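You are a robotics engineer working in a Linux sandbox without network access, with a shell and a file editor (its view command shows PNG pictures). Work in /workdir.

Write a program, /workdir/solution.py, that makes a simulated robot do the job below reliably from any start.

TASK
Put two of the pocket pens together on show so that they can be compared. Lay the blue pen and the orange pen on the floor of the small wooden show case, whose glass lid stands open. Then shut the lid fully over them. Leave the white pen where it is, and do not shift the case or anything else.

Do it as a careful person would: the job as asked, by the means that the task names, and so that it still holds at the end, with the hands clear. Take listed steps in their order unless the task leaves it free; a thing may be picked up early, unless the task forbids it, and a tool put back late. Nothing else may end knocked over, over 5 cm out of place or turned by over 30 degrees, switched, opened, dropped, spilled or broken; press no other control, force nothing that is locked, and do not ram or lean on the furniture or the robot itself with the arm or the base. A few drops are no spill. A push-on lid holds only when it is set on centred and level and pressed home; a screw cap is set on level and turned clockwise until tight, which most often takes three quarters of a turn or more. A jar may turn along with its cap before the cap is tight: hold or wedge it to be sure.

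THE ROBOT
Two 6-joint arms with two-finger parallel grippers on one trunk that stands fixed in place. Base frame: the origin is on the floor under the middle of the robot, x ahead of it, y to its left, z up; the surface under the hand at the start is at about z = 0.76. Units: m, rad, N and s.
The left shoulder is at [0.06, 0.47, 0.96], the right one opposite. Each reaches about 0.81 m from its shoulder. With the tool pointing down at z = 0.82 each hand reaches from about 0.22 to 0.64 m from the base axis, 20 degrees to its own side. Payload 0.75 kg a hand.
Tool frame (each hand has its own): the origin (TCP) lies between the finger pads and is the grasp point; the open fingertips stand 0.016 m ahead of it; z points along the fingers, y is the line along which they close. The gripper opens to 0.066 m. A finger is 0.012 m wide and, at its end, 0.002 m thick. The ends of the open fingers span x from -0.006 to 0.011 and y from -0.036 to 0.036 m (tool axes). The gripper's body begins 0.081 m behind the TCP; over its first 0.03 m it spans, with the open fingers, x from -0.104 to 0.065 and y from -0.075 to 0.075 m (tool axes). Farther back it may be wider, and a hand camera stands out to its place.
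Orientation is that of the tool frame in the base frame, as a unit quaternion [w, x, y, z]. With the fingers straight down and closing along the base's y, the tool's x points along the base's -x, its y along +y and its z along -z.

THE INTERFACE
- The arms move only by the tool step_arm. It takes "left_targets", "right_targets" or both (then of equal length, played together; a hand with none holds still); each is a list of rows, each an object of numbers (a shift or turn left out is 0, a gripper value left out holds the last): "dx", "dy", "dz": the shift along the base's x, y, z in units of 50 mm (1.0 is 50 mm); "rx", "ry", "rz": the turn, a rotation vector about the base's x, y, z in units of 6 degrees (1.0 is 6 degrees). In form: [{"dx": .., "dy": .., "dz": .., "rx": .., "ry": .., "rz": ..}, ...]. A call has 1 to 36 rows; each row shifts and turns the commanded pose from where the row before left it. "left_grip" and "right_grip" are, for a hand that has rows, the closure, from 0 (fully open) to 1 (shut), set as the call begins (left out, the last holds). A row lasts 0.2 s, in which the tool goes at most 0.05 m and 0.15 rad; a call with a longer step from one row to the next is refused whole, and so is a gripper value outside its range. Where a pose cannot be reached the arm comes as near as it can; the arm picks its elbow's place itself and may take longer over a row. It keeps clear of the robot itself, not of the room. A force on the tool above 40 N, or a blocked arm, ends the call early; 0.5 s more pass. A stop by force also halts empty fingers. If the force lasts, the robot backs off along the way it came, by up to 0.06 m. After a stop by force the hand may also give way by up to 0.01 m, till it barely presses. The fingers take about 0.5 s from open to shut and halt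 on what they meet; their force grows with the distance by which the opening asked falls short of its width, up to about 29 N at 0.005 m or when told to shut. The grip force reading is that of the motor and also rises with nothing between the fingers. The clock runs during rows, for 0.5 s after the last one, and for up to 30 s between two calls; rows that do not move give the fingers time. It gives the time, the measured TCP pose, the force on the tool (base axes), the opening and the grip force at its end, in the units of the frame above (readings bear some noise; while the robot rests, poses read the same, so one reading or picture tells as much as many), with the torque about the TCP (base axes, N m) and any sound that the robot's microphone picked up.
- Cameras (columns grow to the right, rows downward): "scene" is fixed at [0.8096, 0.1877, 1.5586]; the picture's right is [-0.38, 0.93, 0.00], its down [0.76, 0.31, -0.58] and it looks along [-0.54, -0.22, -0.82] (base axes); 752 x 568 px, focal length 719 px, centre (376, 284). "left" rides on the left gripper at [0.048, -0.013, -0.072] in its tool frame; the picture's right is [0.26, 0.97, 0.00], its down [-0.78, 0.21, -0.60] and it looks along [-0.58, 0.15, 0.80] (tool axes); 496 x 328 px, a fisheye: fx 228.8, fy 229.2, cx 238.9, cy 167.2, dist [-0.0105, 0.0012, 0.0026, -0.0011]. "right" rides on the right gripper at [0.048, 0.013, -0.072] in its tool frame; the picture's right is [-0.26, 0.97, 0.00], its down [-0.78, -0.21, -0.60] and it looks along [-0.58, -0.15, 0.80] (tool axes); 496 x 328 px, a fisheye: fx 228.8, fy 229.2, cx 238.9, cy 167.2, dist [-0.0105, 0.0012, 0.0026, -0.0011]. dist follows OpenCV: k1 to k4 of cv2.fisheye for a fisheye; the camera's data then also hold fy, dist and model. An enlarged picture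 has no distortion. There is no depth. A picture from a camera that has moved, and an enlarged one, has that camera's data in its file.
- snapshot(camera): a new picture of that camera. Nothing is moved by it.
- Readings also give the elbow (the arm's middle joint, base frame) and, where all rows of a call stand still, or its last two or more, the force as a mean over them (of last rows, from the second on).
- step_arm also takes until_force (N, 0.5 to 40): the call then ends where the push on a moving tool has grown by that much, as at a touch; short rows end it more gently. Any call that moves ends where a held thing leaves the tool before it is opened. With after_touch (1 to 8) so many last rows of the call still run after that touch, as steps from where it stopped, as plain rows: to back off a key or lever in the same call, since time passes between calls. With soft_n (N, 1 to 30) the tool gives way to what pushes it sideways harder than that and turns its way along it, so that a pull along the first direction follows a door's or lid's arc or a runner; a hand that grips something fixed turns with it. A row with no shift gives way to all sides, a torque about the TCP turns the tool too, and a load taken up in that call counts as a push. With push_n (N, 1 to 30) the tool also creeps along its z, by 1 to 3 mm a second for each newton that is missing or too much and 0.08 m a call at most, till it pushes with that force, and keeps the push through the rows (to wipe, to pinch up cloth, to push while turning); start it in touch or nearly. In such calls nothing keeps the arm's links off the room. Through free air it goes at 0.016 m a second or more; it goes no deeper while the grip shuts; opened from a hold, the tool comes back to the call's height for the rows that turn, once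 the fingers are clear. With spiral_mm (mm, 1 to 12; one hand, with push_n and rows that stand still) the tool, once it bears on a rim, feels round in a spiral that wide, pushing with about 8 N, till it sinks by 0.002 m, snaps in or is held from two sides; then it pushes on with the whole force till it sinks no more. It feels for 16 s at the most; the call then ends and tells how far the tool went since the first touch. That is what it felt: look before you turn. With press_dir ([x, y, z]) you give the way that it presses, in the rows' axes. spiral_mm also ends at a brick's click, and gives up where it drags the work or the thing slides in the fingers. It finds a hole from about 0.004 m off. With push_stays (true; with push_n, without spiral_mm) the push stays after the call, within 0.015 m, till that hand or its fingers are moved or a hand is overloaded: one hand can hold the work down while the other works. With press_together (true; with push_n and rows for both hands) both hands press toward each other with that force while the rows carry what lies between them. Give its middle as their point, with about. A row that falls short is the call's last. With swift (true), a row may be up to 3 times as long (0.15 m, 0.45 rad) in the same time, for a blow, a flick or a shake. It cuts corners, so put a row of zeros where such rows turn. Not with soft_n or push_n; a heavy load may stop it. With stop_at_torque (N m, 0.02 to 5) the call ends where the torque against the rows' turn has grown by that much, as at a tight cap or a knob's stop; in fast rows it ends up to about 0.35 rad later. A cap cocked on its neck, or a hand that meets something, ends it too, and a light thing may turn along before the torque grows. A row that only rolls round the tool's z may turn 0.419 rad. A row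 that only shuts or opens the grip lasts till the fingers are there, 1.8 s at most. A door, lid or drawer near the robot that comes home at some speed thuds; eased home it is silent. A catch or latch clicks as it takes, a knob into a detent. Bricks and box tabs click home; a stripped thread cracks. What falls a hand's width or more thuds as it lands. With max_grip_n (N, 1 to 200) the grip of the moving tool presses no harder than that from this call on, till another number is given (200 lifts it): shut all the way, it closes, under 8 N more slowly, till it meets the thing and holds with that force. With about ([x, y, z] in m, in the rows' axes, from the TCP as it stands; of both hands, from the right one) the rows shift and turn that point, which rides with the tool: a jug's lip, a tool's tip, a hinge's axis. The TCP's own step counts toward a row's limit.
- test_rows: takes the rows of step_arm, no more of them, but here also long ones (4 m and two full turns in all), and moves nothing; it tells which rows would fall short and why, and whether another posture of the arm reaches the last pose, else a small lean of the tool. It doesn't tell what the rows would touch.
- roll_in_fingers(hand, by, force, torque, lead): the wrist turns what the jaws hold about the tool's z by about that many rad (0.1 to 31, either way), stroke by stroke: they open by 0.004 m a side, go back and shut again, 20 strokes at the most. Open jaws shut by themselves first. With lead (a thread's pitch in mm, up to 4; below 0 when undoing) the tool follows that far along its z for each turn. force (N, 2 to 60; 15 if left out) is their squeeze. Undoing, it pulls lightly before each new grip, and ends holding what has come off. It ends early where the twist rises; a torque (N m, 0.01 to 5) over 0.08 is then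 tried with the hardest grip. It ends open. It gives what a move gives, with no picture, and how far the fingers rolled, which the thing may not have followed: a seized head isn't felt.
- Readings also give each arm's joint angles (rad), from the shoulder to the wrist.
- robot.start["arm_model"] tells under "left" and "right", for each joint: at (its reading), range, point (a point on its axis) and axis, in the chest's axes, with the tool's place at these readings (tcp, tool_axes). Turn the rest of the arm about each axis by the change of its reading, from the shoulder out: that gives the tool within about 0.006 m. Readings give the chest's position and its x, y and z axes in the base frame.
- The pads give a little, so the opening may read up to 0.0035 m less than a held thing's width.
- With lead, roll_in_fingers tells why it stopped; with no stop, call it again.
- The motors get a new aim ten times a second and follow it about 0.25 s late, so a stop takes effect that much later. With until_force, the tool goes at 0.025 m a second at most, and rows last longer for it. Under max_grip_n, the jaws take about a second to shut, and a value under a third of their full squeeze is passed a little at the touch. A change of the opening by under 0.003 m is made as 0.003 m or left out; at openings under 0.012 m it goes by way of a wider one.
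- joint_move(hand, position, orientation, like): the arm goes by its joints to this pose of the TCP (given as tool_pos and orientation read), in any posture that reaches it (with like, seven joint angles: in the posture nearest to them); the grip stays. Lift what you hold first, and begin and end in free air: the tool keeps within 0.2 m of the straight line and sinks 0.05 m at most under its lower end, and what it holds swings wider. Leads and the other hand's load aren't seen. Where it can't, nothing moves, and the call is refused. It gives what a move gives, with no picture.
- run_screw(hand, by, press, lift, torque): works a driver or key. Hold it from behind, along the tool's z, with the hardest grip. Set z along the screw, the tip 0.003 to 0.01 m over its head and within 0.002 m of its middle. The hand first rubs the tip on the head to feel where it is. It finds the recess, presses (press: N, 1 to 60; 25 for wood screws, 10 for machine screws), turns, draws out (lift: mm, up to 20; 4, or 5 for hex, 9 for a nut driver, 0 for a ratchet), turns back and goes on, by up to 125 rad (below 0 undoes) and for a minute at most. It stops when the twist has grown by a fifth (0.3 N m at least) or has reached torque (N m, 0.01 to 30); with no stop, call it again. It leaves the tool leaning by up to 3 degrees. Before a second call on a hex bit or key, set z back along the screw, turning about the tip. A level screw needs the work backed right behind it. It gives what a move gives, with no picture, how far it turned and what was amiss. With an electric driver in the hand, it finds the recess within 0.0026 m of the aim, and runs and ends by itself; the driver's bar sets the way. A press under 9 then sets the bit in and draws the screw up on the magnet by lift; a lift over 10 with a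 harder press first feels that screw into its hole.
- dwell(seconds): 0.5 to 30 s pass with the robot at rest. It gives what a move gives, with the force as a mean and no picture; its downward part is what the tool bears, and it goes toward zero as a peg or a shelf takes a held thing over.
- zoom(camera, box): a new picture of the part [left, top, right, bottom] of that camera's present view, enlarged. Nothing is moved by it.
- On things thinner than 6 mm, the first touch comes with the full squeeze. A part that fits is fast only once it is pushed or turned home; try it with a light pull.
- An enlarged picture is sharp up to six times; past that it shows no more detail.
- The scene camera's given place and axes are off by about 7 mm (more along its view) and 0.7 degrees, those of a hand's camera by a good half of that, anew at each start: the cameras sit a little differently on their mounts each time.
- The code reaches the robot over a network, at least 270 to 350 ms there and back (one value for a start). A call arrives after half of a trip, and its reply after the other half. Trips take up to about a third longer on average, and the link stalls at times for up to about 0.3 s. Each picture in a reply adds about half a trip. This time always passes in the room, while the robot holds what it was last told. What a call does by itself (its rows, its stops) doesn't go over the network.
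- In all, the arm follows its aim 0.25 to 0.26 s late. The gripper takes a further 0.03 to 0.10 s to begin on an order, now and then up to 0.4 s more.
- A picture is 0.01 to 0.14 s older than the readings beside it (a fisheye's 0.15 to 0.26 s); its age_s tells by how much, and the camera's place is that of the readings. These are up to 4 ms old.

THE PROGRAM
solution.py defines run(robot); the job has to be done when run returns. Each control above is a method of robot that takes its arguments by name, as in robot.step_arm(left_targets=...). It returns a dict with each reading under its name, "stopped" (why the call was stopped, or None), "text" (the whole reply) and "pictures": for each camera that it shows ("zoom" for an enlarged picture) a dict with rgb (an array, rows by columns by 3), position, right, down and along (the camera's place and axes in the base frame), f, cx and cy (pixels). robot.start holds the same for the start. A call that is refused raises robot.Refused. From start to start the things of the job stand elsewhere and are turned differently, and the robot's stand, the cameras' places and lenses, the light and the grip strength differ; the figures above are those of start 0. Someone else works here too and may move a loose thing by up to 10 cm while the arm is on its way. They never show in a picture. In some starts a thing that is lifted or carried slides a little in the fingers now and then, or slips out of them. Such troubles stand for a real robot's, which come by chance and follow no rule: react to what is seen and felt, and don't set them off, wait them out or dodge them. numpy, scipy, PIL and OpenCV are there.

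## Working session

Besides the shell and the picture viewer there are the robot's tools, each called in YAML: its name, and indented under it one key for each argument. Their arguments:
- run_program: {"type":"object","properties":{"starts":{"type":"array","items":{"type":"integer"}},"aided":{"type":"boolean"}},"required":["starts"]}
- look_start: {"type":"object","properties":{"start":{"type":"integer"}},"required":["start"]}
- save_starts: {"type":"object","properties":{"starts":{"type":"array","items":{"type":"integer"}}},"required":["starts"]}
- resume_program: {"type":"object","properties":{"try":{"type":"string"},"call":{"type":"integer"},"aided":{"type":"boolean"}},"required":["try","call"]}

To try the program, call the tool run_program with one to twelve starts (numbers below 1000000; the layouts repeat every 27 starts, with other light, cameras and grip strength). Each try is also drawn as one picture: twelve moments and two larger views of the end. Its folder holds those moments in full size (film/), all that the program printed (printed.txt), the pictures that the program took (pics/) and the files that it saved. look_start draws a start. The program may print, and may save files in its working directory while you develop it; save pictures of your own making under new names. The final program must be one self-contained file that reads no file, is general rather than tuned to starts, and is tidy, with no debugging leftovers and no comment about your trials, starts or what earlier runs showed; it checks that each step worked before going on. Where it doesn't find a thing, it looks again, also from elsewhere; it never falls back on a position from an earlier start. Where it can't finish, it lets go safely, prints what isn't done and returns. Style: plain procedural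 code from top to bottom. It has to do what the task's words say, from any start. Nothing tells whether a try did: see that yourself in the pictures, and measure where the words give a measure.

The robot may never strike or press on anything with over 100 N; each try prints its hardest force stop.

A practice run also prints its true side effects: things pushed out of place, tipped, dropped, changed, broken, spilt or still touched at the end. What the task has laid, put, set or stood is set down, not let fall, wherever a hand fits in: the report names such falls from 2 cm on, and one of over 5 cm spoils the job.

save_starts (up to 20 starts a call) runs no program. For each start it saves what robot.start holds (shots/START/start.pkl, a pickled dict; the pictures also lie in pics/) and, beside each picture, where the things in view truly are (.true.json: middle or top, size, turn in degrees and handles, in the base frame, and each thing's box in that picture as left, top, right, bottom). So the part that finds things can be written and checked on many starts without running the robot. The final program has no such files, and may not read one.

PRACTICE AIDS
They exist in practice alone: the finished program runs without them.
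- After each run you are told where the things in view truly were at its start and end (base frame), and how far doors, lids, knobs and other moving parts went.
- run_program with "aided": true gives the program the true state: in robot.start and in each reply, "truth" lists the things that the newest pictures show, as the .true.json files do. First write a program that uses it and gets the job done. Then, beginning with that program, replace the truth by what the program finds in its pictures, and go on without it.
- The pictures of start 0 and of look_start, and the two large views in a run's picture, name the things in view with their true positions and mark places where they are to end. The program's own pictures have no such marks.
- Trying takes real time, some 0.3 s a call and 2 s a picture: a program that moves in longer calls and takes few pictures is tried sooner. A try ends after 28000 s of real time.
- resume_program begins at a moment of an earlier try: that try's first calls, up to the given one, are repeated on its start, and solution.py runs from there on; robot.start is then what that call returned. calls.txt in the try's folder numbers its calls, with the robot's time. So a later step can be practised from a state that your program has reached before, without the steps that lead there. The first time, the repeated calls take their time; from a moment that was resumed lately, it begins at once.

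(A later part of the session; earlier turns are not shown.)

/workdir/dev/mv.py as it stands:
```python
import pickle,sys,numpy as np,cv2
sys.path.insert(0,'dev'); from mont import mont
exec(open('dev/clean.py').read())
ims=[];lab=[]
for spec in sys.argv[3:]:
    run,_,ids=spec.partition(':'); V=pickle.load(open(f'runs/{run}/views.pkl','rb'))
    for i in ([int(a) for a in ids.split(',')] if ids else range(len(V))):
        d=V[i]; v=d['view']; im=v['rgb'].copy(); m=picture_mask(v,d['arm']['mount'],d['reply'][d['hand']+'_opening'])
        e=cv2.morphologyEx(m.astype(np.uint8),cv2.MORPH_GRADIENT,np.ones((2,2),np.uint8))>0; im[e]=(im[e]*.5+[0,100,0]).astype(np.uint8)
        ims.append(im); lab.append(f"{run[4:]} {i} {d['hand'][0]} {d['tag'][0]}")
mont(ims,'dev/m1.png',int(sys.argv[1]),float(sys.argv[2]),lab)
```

```bash
cd /workdir; cat > dev/lg.sh <<'E'
#!/bin/bash
# lg.sh run t0 t1 [grep -v pattern]
awk -v a=$2 -v b=$3 '$1>=a && $1<=b' /workdir/runs/$1/dbg.txt | grep -v -E "${4:-plan }" | sed -E "s/np.float64//g; s/ mount .*//; s/['{}]//g; s/ +/ /g; s/\[ /[/g; s/scale: /s/; s/seen: /v/; s/misfit: /m/; s/contrast: /c/; s/([0-9]\.[0-9]{4})[0-9]+/\1/g" | cut -c1-170
E
chmod +x dev/lg.sh; dev/lg.sh 007_start2 15 200
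```

```text
 17.2 move l 1 [377.2 198.9 845.5] [-155.9 15. 0. ] err [-2.4 -0.9 1.4] [0.1 2. -0.5] F [-13.5, 9.1, -0.1] op 0.066 
 17.2 view 1 left [look_for_pen, pick_up]
 17.2 find blue [-45.2 137.2 5.5] 25 s1.04, v1.0, m0.07, c0.26 true [-42. 140. 5. 24. 0.]
 17.2 find white [-17.2 239.2 5.5] 0 true [-2. 240. 5. 0. 0.]
 21.9 move l 1 [331.5 177.2 799.9] [-155. 15. 0.] err [-1.2 0.1 1.1] [-0.3 -0.2 0.1] F [2.8, -0.8, 5.2] op 0.03 
 21.9 view 2 left [look_for_pen, pick_up]
 21.9 find blue [-43.6 139.3 5.5] 25 s1.04, v1.0, m0.04, c0.27 true [-42. 140. 5. 24. 0.]
 24.3 move l 1 [331. 178.2 787.9] [-155.2 15. 0. ] err [-0.1 0.2 0.2] [0. -0.2 0. ] F [2.0, -3.8, 5.2] op 0.03 
 25.8 move l 1 [331. 178.2 776.9] [-155.2 15. 0. ] err [0.1 -0.6 3.7] [0.2 0.1 0.3] F [-5.7, 5.2, 11.6] op 0.0293 
 27.3 move l 1 [331. 178.2 773.9] [-155.2 15. 0. ] err [0.2 -0.7 6.6] [0.2 -0.1 0.3] F [-8.7, 10.9, 20.2] op 0.0294 
 28.4 touch 2.6
 29.9 grip 0.0109 33.3
 29.9 picked lean: (0.2589), offset: (0.0099), tip: (-1.0)
 31.8 move l 1 [331.4 177.4 818.4] [-155.1 14.8 0.3] err [0.3 -0.1 -1.9] [0.3 -0. -0.3] F [0.3, -0.5, -9.1] op 0.0109 
 31.8 view 3 left [check_hold, lay_in_case]
 31.8 hold lean: 0.259, offset: 0.006, tip: -1.0 est [-41.3 139. 44.2] true [-41. 139. 42. 25. 1.]
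 37.6 move l 2 [380.7 42.9 817.6] [-89.3 14.8 25. ] err [0. 3. -7.6] [-1. -2.9 0.5] F [10.5, -14.8, -7.6] op 0.0109 
 38.9 move l 1 [380.7 42.9 817.6] [-89.3 14.8 25. ] err [1.2 -0.9 0.6] [-0. 0.3 -0.3] F [8.5, -16.0, -6.5] op 0.0109 
 38.9 view 4 left [check_hold, lay_in_case]
 38.9 hold lean: 0.259, offset: 0.006, tip: -1.0 est [19.8 0.1 46.9] true [18. -2. 47. 90. 26.]
 41.2 move l 1 [380.7 42.9 805.2] [-89.3 14.8 25. ] err [-0.6 -0.9 4.6] [0.3 0.6 0.4] F [2.5, -2.5, 5.3] op 0.0109 
 42.8 move l 1 [380.7 42.9 795.2] [-89.3 14.8 25. ] err [1.5 -1.2 6. ] [0.7 0.8 0.4] F [-8.4, 10.2, 5.0] op 0.0109 
 44.5 move l 1 [380.7 42.9 784.2] [-89.3 14.8 25. ] err [1.7 -1.7 6.3] [0.8 1.1 0.5] F [-3.0, 6.1, 5.3] op 0.0109 
 46.0 move l 1 [380.7 42.9 781.2] [-89.3 14.8 25. ] err [0.4 -2. 7.1] [0.4 0.6 0.3] F [-5.5, 10.4, 4.6] op 0.0109 
 47.1 touch 3.1
 47.1 view 5 left [check_hold, lay_in_case]
 47.1 hold lean: 0.259, offset: 0.006, tip: -1.0 est [19.1 -0.6 16.9] true [17. -3. 17. 90. 26.]
 51.7 move l 1 [372.7 46.6 835.6] [-88.7 15.3 25.3] err [-0.6 -2.1 2.3] [0.4 0.3 -0.1] F [10.2, -13.2, -7.8] op 0.0209 
 53.3 move l 1 [341.8 75.3 875. ] [-89.3 10. 10. ] err [1.8 -1.4 2.4] [-0.1 -0.1 0.2] F [-0.8, 0.0, -7.5] op 0.0209 
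 55.5 view 6 left [go_over_case, inspect_case]
 55.5 calibrate True [-15.3 4.7 1.9] [-1.1 -1.2 0.9]
 55.5 find blue [5. -1. 11.1] 91 s1.02, v1.0, m0.11, c0.26 true [5. -3. 12. 90. 112.]
 55.5 find orange [-10. -72.5 11.1] 186 s1.1, v1.0, m0.27, c0.07 true [102. -205. 5. -54. 0.]
 61.9 move l 2 [320. 370. 1020.] [0. 0. 0.] err [1.7 -1.9 8.5] [0. 0.6 1.8] F [12.0, -6.3, 2.1] op 0.066 
 66.5 move r 1 [342.8 -4.7 875. ] [90.7 10. -10. ] err [1.4 -1. -9.1] [0.2 -0.4 0.9] F [-9.6, -16.1, 1.5] op 0.066 
 66.5 view 7 right [go_over_case, inspect_case]
 66.5 calibrate True [-8.7 3.5 -1.4] [-2. -0.2 4. ]
 66.5 find blue [4.9 2. 11.1] 90 s1.02, v1.0, m0.09, c0.27 true [5. -3. 12. 90. 112.]
 66.5 find orange [12. -68.8 11.1] 2 s1.2, v1.0, m0.2, c0.07 true [102. -205. 5. -54. 0.]
 72.5 move r 2 [503.4 -213.1 845.5] [126. 15. 0.] err [1.3 0. -0.8] [-0.2 1.7 0.8] F [-19.9, -7.5, 1.2] op 0.066 
 72.5 view 8 right [look_for_pen, pick_up]
 72.5 find orange [108.5 -215. 5.5] 306 s0.94, v1.0, m0.13, c0.25 true [102. -205. 5. -54. 0.]
 72.5 find white [142.5 -307. 5.5] 54 true [-2. 240. 5. 0. 0.]
 77.3 move r 1 [481.9 -187.8 799.9] [126. 15. 0.] err [-2.1 0.4 1.6] [0. -0.3 0. ] F [4.2, 0.6, 5.9] op 0.03 
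 78.6 move r 1 [481.9 -187.8 799.9] [126. 15. 0.] err [-0.1 0.2 0.5] [0.1 -0.2 -0.2] F [-17.0, -8.3, 1.5] op 0.03 
 78.6 view 9 right [look_for_pen, pick_up]
 78.6 find orange [107.3 -213.4 5.5] 306 s0.96, v1.0, m0.07, c0.26 true [102. -205. 5. -54. 0.]
 80.9 move r 1 [482. -187.8 787.9] [126.3 15. 0. ] err [1.2 -0.6 0.4] [-0.2 0. 0.1] F [-11.2, -5.6, 5.1] op 0.03 
 82.4 move r 1 [482. -187.8 776.9] [126.3 15. 0. ] err [-1.6 -1.3 0.2] [0.3 0.1 -0.1] F [1.8, -0.7, 9.6] op 0.03 
 83.7 move r 1 [482. -187.8 773.9] [126.3 15. 0. ] err [-1.3 -1.1 3.2] [0.3 0. -0.2] F [-15.3, -9.5, 11.0] op 0.0306 
 84.8 touch -0.8
 86.2 grip 0.0109 33.6
 86.2 picked lean: (0.2657), offset: (0.0102), tip: (-1.0)
 88.1 move r 1 [480.3 -189.3 815.3] [126.5 15.2 -0.1] err [-1.3 -0.3 -7. ] [0.2 0.2 0.8] F [0.2, 0.9, -10.6] op 0.0103 
 89.4 move r 1 [480.3 -189.3 815.3] [126.5 15.2 -0.1] err [0.2 -0.6 0.6] [-0.2 -0.4 0.1] F [20.3, 9.8, -6.2] op 0.0103 
 89.4 view 10 right [check_hold, lay_in_case]
 89.4 hold lean: 0.2658, offset: 0.0132, tip: -1.0 est [105.2 -214.5 43.4] true [99. -208. 43. -53. 26.]
 95.5 move r 2 [367.8 21.4 817.3] [90.7 15.2 -15. ] err [2.4 -1.4 3.5] [0.7 -1.3 -1.5] F [-10.0, -16.8, 2.0] op 0.0101 
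 96.8 move r 1 [367.8 21.4 817.3] [90.7 15.2 -15. ] err [0.3 -0.1 -0.7] [-0.1 -0.2 -0.1] F [-1.8, -0.8, 4.8] op 0.0101 
 96.8 view 11 right [check_hold, lay_in_case]
 96.8 hold lean: 0.2658, offset: 0.0122, tip: -1.0 est [3.9 -1.6 44.7] true [3. 3. 42. -90. 9.]
 98.8 move r 1 [367.8 22.4 804.9] [90.7 15.2 -15. ] err [0.7 -0.5 -0.8] [0.1 -0.2 0. ] F [-0.2, -0.7, 6.6] op 0.0101 
 100.3 move r 1 [367.8 22.4 794.9] [90.7 15.2 -15. ] err [0.4 1.3 2.8] [-0.1 0.3 -0.3] F [1.9, 0.5, 6.8] op 0.0101 
 102.0 move r 1 [367.8 22.4 783.9] [90.7 15.2 -15. ] err [2.7 3.1 11.7] [-0.3 1.1 -0.8] F [-0.8, -2.1, 14.3] op 0.0101 
 103.1 touch 10.7
 103.1 PRINT Trying again: the hand came down on something in the case
 104.5 move r 1 [370.6 25.5 786.5] [90.4 16.3 -15.7] err [2.1 2.7 9.4] [0. 0.9 -0.7] F [0.3, 2.1, 13.8] op 0.0101 
 105.7 touch 19.4
 109.4 move r 1 [367.5 23. 844.7] [90.5 17.5 -16.6] err [-1.5 -0.2 -7.3] [0.5 -0.8 0.2] F [9.8, 17.0, -6.3] op 0.0212 
 114.1 move r 2 [320. -370. 1020.] [0. 0. 0.] err [3.3 5.8 16.6] [-0.3 1.1 -1.6] F [13.4, 5.6, 1.8] op 0.0212 
 115.7 find orange [0.8 19.4 5.5] 271 s0.98, v1.0, m0.15, c0.2 true [8. 11. 23. -89. 8.]
 122.3 move l 1 [341.8 75.3 875. ] [-89.3 10. 10. ] err [-0.4 0.1 -9.3] [-0.3 -0.4 -1.1] F [-7.3, 12.3, 2.4] op 0.066 
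 122.3 view 12 left [go_over_case, inspect_case]
 122.3 calibrate True [-15.6 4.5 1.4] [-1.1 -1.2 0.9]
 122.3 find blue [2.2 3.1 11.1] 91 s0.96, v1.0, m0.1, c0.11 true [9. 2. 12. 89. 112.]
 122.3 find orange [12.7 1. 11.1] 273 s1.08, v1.0, m0.07, c0.27 true [8. 11. 23. -89. 8.]
 126.7 move l 3 [434.6 33.5 941.4] [-89.3 5. 30. ] err [1.2 0.4 -2.4] [-0.7 -0.7 -0.5] F [-7.7, 12.7, -0.6] op 0.066 
 130.2 move l 4 [392.9 32.9 896.1] [-89.3 5. 30.3] err [1.1 -1.2 -2.4] [0.1 0.2 0. ] F [11.1, -17.5, -1.9] op 0.066 
 134.5 move l 4 [359.2 32.2 888.9] [-89.3 5. 32.9] err [-0.4 1.5 0.1] [-0. -0.2 -0. ] F [9.5, -17.9, -3.2] op 0.0279 
 138.9 move l 3 [339.9 32. 857.1] [-89.3 5. 34.6] err [0.4 -0.2 4.8] [0.2 0.2 0.3] F [1.1, -2.4, 4.9] op 0.066 
 141.0 move l 2 [327.1 32.2 834.1] [-89.3 5. 35. ] err [-0.9 1.3 0.2] [-0. -0. 0.] F [0.1, -1.8, 4.6] op 0.066 
 142.8 move l 2 [321. 32.6 811.3] [-89.3 5. 35. ] err [0.7 -0.3 1.1] [-0. -0. 0.] F [1.7, -3.4, 5.4] op 0.066 
 145.9 move l 2 [309. 32.4 871.3] [-89.3 5. 35. ] err [-0.6 -0.2 -2.1] [-0.6 -0.5 -0.1] F [1.0, 0.4, -7.9] op 0.066 
 147.9 move l 1 [341.8 75.3 875. ] [-89.3 10. 10. ] err [1.5 -0.4 -1.5] [1. 0. -0.5] F [-5.6, 6.9, -3.3] op 0.066 
 147.9 view 13 left [go_over_case, shut_lid]
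 147.9 lid 6.0 4.7
 152.8 move l 2 [320. 370. 1020.] [0. 0. 0.] err [0.1 -5.8 15. ] [0. 0.8 1.7] F [12.7, -6.0, 2.6] op 0.066 
 152.8 PRINT Not done: the lid is not shut
```

```bash
cd /workdir; dev/lg.sh 007_start0 5 215 "plan |view|move|white" | head -70; echo; dev/lg.sh 007_start1 20 200 "plan |view|move|white"; dev/lg.sh 007_start1 140 200 "plan |view|find"; grep -n -i -E "sound|thud" runs/007_start*/calls.txt runs/007_start*/dbg.txt | head
```

```text
 5.5 find blue [51.5 274.5 5.5] 7 s1.0, v1.0, m0.08, c0.25 true [50. 273. 5. 6. 0.]
 5.5 find orange [34.8 -135.9 5.5] 124 s1.0, v1.0, m0.18, c0.21 true [34. -141. 5. 125. 0.]
 14.8 calibrate True [1.3 7.2 -0.6] [0.3 0.5 -0.8]
 14.8 find blue None
 14.8 find orange None
 21.7 find blue [56.5 269.3 5.5] 6 s1.02, v1.0, m0.09, c0.24 true [50. 273. 5. 6. 0.]
 26.3 find blue [51.3 270.7 5.5] 6 s1.0, v1.0, m0.08, c0.23 true [50. 273. 5. 6. 0.]
 32.2 touch 0.7
 33.6 grip 0.0109 28.5
 33.6 picked lean: (0.3953), offset: (0.0095), tip: (1.0)
 36.6 hold lean: 0.3953, offset: 0.0056, tip: 1.0 est [54.7 266.3 46.1] true [52. 267. 45. 6. 1.]
 45.6 hold lean: 0.3953, offset: 0.0036, tip: 1.0 est [19.1 2.4 46.2] true [22. 3. 43. -89. 52.]
 48.8 touch 29.3
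 48.8 PRINT Trying again: the hand came down on something in the case
 52.9 touch 34.9
 62.4 find blue [-10.2 -10.5 5.5] 269 s1.0, v1.0, m0.07, c0.21 true [-8. -5. 11. -90. 60.]
 69.7 calibrate True [-1.4 5.6 1.7] [-1.6 -2.6 2.3]
 69.7 find blue [-8.8 -7. 11.1] 270 s1.02, v1.0, m0.09, c0.23 true [-8. -5. 11. -90. 60.]
 69.7 find orange None
 74.7 find orange [29.8 -121.9 5.5] 125 s1.08, v1.0, m0.1, c0.27 true [34. -141. 5. 125. 0.]
 77.3 find orange [30.6 -120.9 5.5] 125 s1.1, v1.0, m0.1, c0.26 true [34. -141. 5. 125. 0.]
 82.0 find orange [37.3 -131.3 5.5] 125 s1.34, v0.84, m0.06, c0.26 true [34. -141. 5. 125. 0.]
 86.5 touch 9.5
 86.5 PRINT Trying again: the fingers came down on something beside the orange pen
 93.3 calibrate True [-1.6 5.4 1.3] [-1.6 -2.9 1.9]
 93.3 find blue [-9. -7. 11.1] 269 s1.02, v1.0, m0.09, c0.23 true [-8. -5. 11. -90. 60.]
 93.3 find orange None
 98.2 find orange [31.1 -123.8 5.5] 125 s1.06, v1.0, m0.12, c0.26 true [34. -141. 5. 125. 0.]
 104.2 find orange [36.8 -131.3 5.5] 124 s1.34, v0.87, m0.08, c0.27 true [34. -141. 5. 125. 0.]
 108.6 touch 9.2
 108.6 PRINT Trying again: the fingers came down on something beside the orange pen
 115.4 calibrate True [-2. 5.3 1.2] [-1.6 -3.1 2. ]
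 115.4 find blue [-9. -7. 11.1] 269 s1.02, v1.0, m0.09, c0.23 true [-8. -5. 11. -90. 60.]
 115.4 find orange None
 120.4 find orange [30.6 -123.7 5.5] 125 s1.06, v1.0, m0.11, c0.26 true [34. -141. 5. 125. 0.]
 125.3 find orange [37.1 -132.6 5.5] 124 s1.34, v0.84, m0.07, c0.27 true [34. -141. 5. 125. 0.]
 130.2 touch 9.6
 130.2 PRINT Trying again: the fingers came down on something beside the orange pen
 137.0 calibrate True [-1.7 5.3 0.8] [-1.6 -2.9 2. ]
 137.0 find blue [-8.9 -7. 11.1] 269 s1.02, v1.0, m0.09, c0.23 true [-8. -5. 11. -90. 60.]
 137.0 find orange None
 141.9 find orange [30.7 -123.4 5.5] 125 s1.06, v1.0, m0.12, c0.27 true [34. -141. 5. 125. 0.]
 146.6 find orange [37.3 -132.3 5.5] 125 s1.34, v0.85, m0.08, c0.27 true [34. -141. 5. 125. 0.]
 151.3 touch 9.0
 151.3 PRINT Trying again: the fingers came down on something beside the orange pen
 158.1 calibrate True [-1.8 5.1 1. ] [-1.6 -3. 2. ]
 158.1 find blue [-9.2 -7. 11.1] 269 s1.02, v1.0, m0.09, c0.23 true [-8. -5. 11. -90. 60.]
 158.1 find orange None
 163.1 find orange [31.1 -124.7 5.5] 125 s1.06, v1.0, m0.12, c0.27 true [34. -141. 5. 125. 0.]
 167.8 find orange [36.9 -136.2 5.5] 125 s1.3, v0.87, m0.11, c0.26 true [34. -141. 5. 125. 0.]
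 172.5 touch 6.9
 174.0 grip 0.0109 28.7
 174.0 picked lean: (0.2584), offset: (0.0103), tip: (1.0)
 177.1 hold lean: 0.2585, offset: 0.0004, tip: 1.0 est [36.3 -132.6 52.2] true [36. -139. 45. 125. 4.]
 185.0 hold lean: 0.2585, offset: 0.0004, tip: 1.0 est [-7.7 0.4 44.6] true [-10. -2. 40. 89. 32.]
 191.5 touch 15.7
 191.5 PRINT Trying again: the hand came down on something in the case
 194.2 touch 23.2
 205.1 find orange [-32.1 6.5 5.5] 94 s0.98, v1.0, m0.13, c0.27 true [-29. 7. 12. 94. 112.]
 213.0 calibrate True [-2. 5. 0.6] [-1.8 -2.9 2.1]
 213.0 find blue [-5.1 -1. 11.1] 270 s1.02, v1.0, m0.1, c0.24 true [-4. 1. 11. -90. 60.]
 213.0 find orange [-29.8 10.9 11.1] 94 s1.0, v1.0, m0.11, c0.3 true [-29. 7. 12. 94. 112.]

 22.1 find blue [13.9 144.1 5.5] 241 s1.0, v1.0, m0.23, c0.26 true [23. 158. 5. 60. 0.]
 28.1 touch 1.0
 29.6 grip 0.0111 21.7
 29.6 picked lean: (0.2668), offset: (0.0104), tip: (-1.0)
 31.5 hold lean: 0.2669, offset: 0.0055, tip: -1.0 est [30.7 160.4 46.5] true [29. 156. 43. 60. 3.]
 38.3 hold lean: 0.2669, offset: 0.0055, tip: -1.0 est [17.4 0.7 46.9] true [19. -5. 44. 89. 21.]
 46.2 touch 1.2
 46.2 hold lean: 0.2669, offset: 0.0065, tip: -1.0 est [19.9 -3.2 15.4] true [21. -8. 12. 89. 21.]
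 53.5 calibrate True [6.4 -3. 1.1] [-0.6 -0. 1.7]
 53.5 find blue [22.1 -6. 11.1] 91 s1.02, v1.0, m0.07, c0.17 true [23. -8. 11. 90. 0.]
 53.5 find orange [75.5 -49. 11.1] 273 s1.34, v1.0, m0.38, c0.07 true [41. -218. 5. 27. 0.]
 65.7 calibrate True [8.9 -11.6 1.2] [1.7 3.3 -6.1]
 65.7 find blue [22.6 -5. 11.1] 90 s1.0, v1.0, m0.05, c0.19 true [23. -8. 11. 90. 0.]
 65.7 find orange [73.6 -7. 11.1] 270 s1.34, v1.0, m0.31, c0.06 true [41. -218. 5. 27. 0.]
 72.2 find orange [44.1 -216.6 5.5] 28 s0.98, v1.0, m0.12, c0.22 true [41. -218. 5. 27. 0.]
 78.2 find orange [-3.8 -241.4 5.5] 208 s1.04, v0.75, m0.29, c0.26 true [41. -218. 5. 27. 0.]
 86.0 calibrate True [8.8 -11.5 1.2] [1.4 3.3 -6.1]
 86.0 find blue [22.4 -5. 11.1] 90 s1.0, v1.0, m0.04, c0.2 true [23. -8. 11. 90. 0.]
 86.0 find orange None
 92.5 find orange [41.7 -214.5 5.5] 28 s0.94, v1.0, m0.15, c0.19 true [41. -218. 5. 27. 0.]
 95.4 find orange [43.5 -216. 5.5] 28 s0.96, v1.0, m0.12, c0.23 true [41. -218. 5. 27. 0.]
 100.1 find orange [28.6 -224.1 5.5] 208 s0.98, v1.0, m0.22, c0.25 true [41. -218. 5. 27. 0.]
 105.9 touch 1.6
 107.3 grip 0.0111 22.1
 107.3 picked lean: (0.2865), offset: (0.0072), tip: (1.0)
 109.2 hold lean: 0.2866, offset: 0.0052, tip: 1.0 est [38.8 -216.5 45. ] true [39. -216. 43. 27. 2.]
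 116.3 hold lean: 0.2866, offset: 0.0072, tip: 1.0 est [-12.3 0.4 43.2] true [-10. -1. 42. 90. 7.]
 122.6 touch 6.7
 122.6 hold lean: 0.2866, offset: 0.0082, tip: 1.0 est [-9.7 0.8 19.2] true [-7. -2. 18. 90. 8.]
 129.5 calibrate True [9.3 -12. 1.1] [1.6 3.4 -6. ]
 129.5 find blue [23.1 -5. 11.1] 90 s1.0, v1.0, m0.04, c0.21 true [23. -8. 11. 90. 0.]
 129.5 find orange [-6.2 2. 11.1] 91 s1.0, v1.0, m0.11, c0.31 true [-5. -2. 11. 90. 60.]
 140.3 calibrate True [6.7 -2.5 1.2] [-0.6 -0. 1.7]
 140.3 find blue [22.6 -6. 11.1] 90 s1.04, v1.0, m0.06, c0.24 true [23. -8. 11. 90. 0.]
 140.3 find orange [-6.1 -0. 11.1] 91 s1.02, v1.0, m0.13, c0.32 true [-5. -2. 11. 90. 60.]
 167.4 lid 0.0 -0.0
 172.5 PRINT Both pens lie in the case and its lid is shut.
 140.3 move l 1 [310.6 97. 875. ] [-89.5 10. 10. ] err [-1.1 -0.9 -1.7] [-0. 0.1 -0. ] F [8.9, -13.1, -3.2] op 0.0659 
 140.3 calibrate True [6.7 -2.5 1.2] [-0.6 -0. 1.7]
 144.4 move l 2 [400.7 54.9 947.1] [-89.5 5. 10. ] err [0.3 0.7 -3.6] [-0.2 -0.2 -0.3] F [-13.4, 17.0, -3.4] op 0.0659 
 145.7 move l 1 [400.7 54.9 947.1] [-89.5 5. 10. ] err [0.7 -2.4 3.3] [0.3 0. 0.5] F [7.4, -8.8, -0.3] op 0.0659 
 147.0 move l 1 [400.7 54.9 947.1] [-89.5 5. 10. ] err [1.7 0.1 -1.2] [-0.2 0.2 -0.2] F [10.3, -14.8, 1.4] op 0.0659 
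 150.5 move l 4 [357. 54.4 905.9] [-89.5 5. 10.3] err [-0.7 1.4 -1.2] [-0.1 -0.2 -0.2] F [12.9, -17.9, -0.3] op 0.0659 
 154.4 move l 4 [328. 53.9 883.6] [-89.5 5. 12.9] err [-1.4 -0.8 0.9] [-0. -0. -0.1] F [1.9, -3.1, 3.2] op 0.028 
 158.6 move l 3 [312.2 53.5 843.5] [-89.5 5. 14.6] err [-0.2 1.8 5.6] [0.3 0.3 0.3] F [2.0, -3.5, 6.6] op 0.0659 
 160.6 move l 2 [302.8 53.3 814.8] [-89.5 5. 15. ] err [-0.6 0.7 -0.3] [-0.2 0.3 0.1] F [1.3, -3.4, 5.4] op 0.0659 
 162.5 move l 2 [299.8 53.1 786.8] [-89.5 5. 15. ] err [3.6 -3.2 14.9] [0.5 1. 0.9] F [-6.6, 9.4, 25.0] op 0.0659 
 165.8 move l 2 [287.8 53. 846.8] [-89.5 5. 15. ] err [-3.3 1.9 -18.5] [-0.7 -1.6 -1.1] F [0.3, 2.0, -9.5] op 0.0659 
 167.4 move l 1 [310.6 97. 875. ] [-89.5 10. 10. ] err [3.6 -1.7 2.2] [0.4 0.3 -0.1] F [9.2, -16.5, -2.8] op 0.0659 
 167.4 lid 0.0 -0.0
 172.5 move l 2 [320. 370. 1020.] [0. 0. 0.] err [-1.4 -0.6 5.7] [-0.2 0.4 1.4] F [10.8, -5.0, 1.9] op 0.0659 
 172.5 PRINT Both pens lie in the case and its lid is shut.
```

```bash
cd /workdir; dev/lg.sh 007_start0 36 58 "plan "; dev/lg.sh 007_start1 116 123 "plan "; grep -h "view" runs/007_start0/dbg.txt | sed -n '1p;9p' ; grep -h view runs/007_start1/dbg.txt | awk '{print $1,$3,$4,$5}' | tr '\n' ';'; python3 dev/mv.py 3 1 007_start0:4,6,7,9 007_start1:1,2,8,9,13
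```

```text
 36.6 move l 1 [474.5 207. 817.5] [5.7 22.7 -0.5] err [1.8 -0.8 1.1] [0.1 0.6 -0.3] F [5.1, -2.9, -7.3] op 0.0109 
 36.6 view 3 left [check_hold, lay_in_case]
 36.6 hold lean: 0.3953, offset: 0.0056, tip: 1.0 est [54.7 266.3 46.1] true [52. 267. 45. 6. 1.]
 43.1 move l 2 [442.8 -50.3 817.8] [-89.9 22.7 25. ] err [2.1 1.4 -2.1] [-1. -0.5 -2.3] F [-14.8, 19.7, 3.3] op 0.0102 
 44.4 move l 1 [442.8 -50.3 817.8] [-89.9 22.7 25. ] err [-0.1 -0.2 -7.6] [-0.2 -0.4 -0.3] F [14.1, -20.8, -7.1] op 0.0102 
 45.6 move l 1 [442.8 -50.3 817.8] [-89.9 22.7 25. ] err [0.4 -1. -0.2] [-0. -0.2 0.2] F [14.9, -20.5, -8.6] op 0.0102 
 45.6 view 4 left [check_hold, lay_in_case]
 45.6 hold lean: 0.3953, offset: 0.0036, tip: 1.0 est [19.1 2.4 46.2] true [22. 3. 43. -89. 52.]
 47.8 move l 1 [442.8 -52.3 805.4] [-89.9 22.7 25. ] err [-0.4 -2. 9.3] [0.4 1.2 0.3] F [0.2, -1.0, 4.3] op 0.0102 
 48.8 touch 29.3
 48.8 PRINT Trying again: the hand came down on something in the case
 50.2 move l 1 [442.6 -54.2 806.5] [-89.4 23.9 25.4] err [-0.6 -1. 5.3] [0.4 1. 0. ] F [5.1, -8.8, 2.2] op 0.0102 
 51.9 move l 1 [442.6 -54.2 796.5] [-89.4 23.9 25.4] err [1.2 -4.1 14.9] [0.8 2.3 1.1] F [-2.2, 5.8, 4.6] op 0.0102 
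 52.9 touch 34.9
 56.4 move l 1 [434.1 -49.6 854.9] [-89.1 26.5 26.5] err [2.1 -3.3 3.7] [0.3 -0. 0. ] F [15.8, -21.6, -6.8] op 0.0211 
 116.3 move r 1 [321.7 50.7 817. ] [90.5 16.4 -10. ] err [-0. -1. -1.6] [-0. -0.2 0.1] F [9.4, 22.2, -6.4] op 0.0111 
 116.3 view 15 right [check_hold, lay_in_case]
 116.3 hold lean: 0.2866, offset: 0.0072, tip: 1.0 est [-12.3 0.4 43.2] true [-10. -1. 42. 90. 7.]
 118.2 move r 1 [321.7 48.7 804.6] [90.5 16.4 -10. ] err [1.8 1.2 5.5] [-0.2 0.6 -0.2] F [1.5, 4.1, 4.6] op 0.0111 
 119.9 move r 1 [321.7 48.7 794.6] [90.5 16.4 -10. ] err [-0.9 0.2 5.4] [-0.2 0.6 -0.4] F [2.5, 4.7, 4.6] op 0.0111 
 121.5 move r 1 [321.7 48.7 783.6] [90.5 16.4 -10. ] err [2. 0.9 7.7] [-0.2 1. -0.5] F [-4.9, -7.6, 3.6] op 0.0111 
 122.6 touch 6.7
 122.6 view 16 right [check_hold, lay_in_case]
 122.6 hold lean: 0.2866, offset: 0.0082, tip: 1.0 est [-9.7 0.8 19.2] true [-7. -2. 18. 90. 8.]
  14.8 view 0 left ['go_over_case', 'inspect_case'] mount 58 [ 0.1 -1.5 -1. ]
  82.0 view 8 right ['look_for_pen', 'pick_up'] mount 58 [-2.2  8.4 -0.6]
13.0 0 left ['go_over_case',;17.5 1 left ['look_for_pen',;22.1 2 left ['look_for_pen',;31.5 3 left ['check_hold',;38.3 4 left ['check_hold',;46.2 5 left ['check_hold',;53.5 6 left ['go_over_case',;65.7 7 right ['go_over_case',;72.2 8 right ['look_for_pen',;78.2 9 right ['look_for_pen',;86.0 10 right ['go_over_case',;92.5 11 right ['look_for_pen',;95.4 12 right ['look_for_pen',;100.1 13 right ['look_for_pen',;109.2 14 right ['check_hold',;116.3 15 right ['check_hold',;122.6 16 right ['check_hold',;129.5 17 right ['go_over_case',;140.3 18 left ['go_over_case',;167.4 19 left ['go_over_case',;
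```

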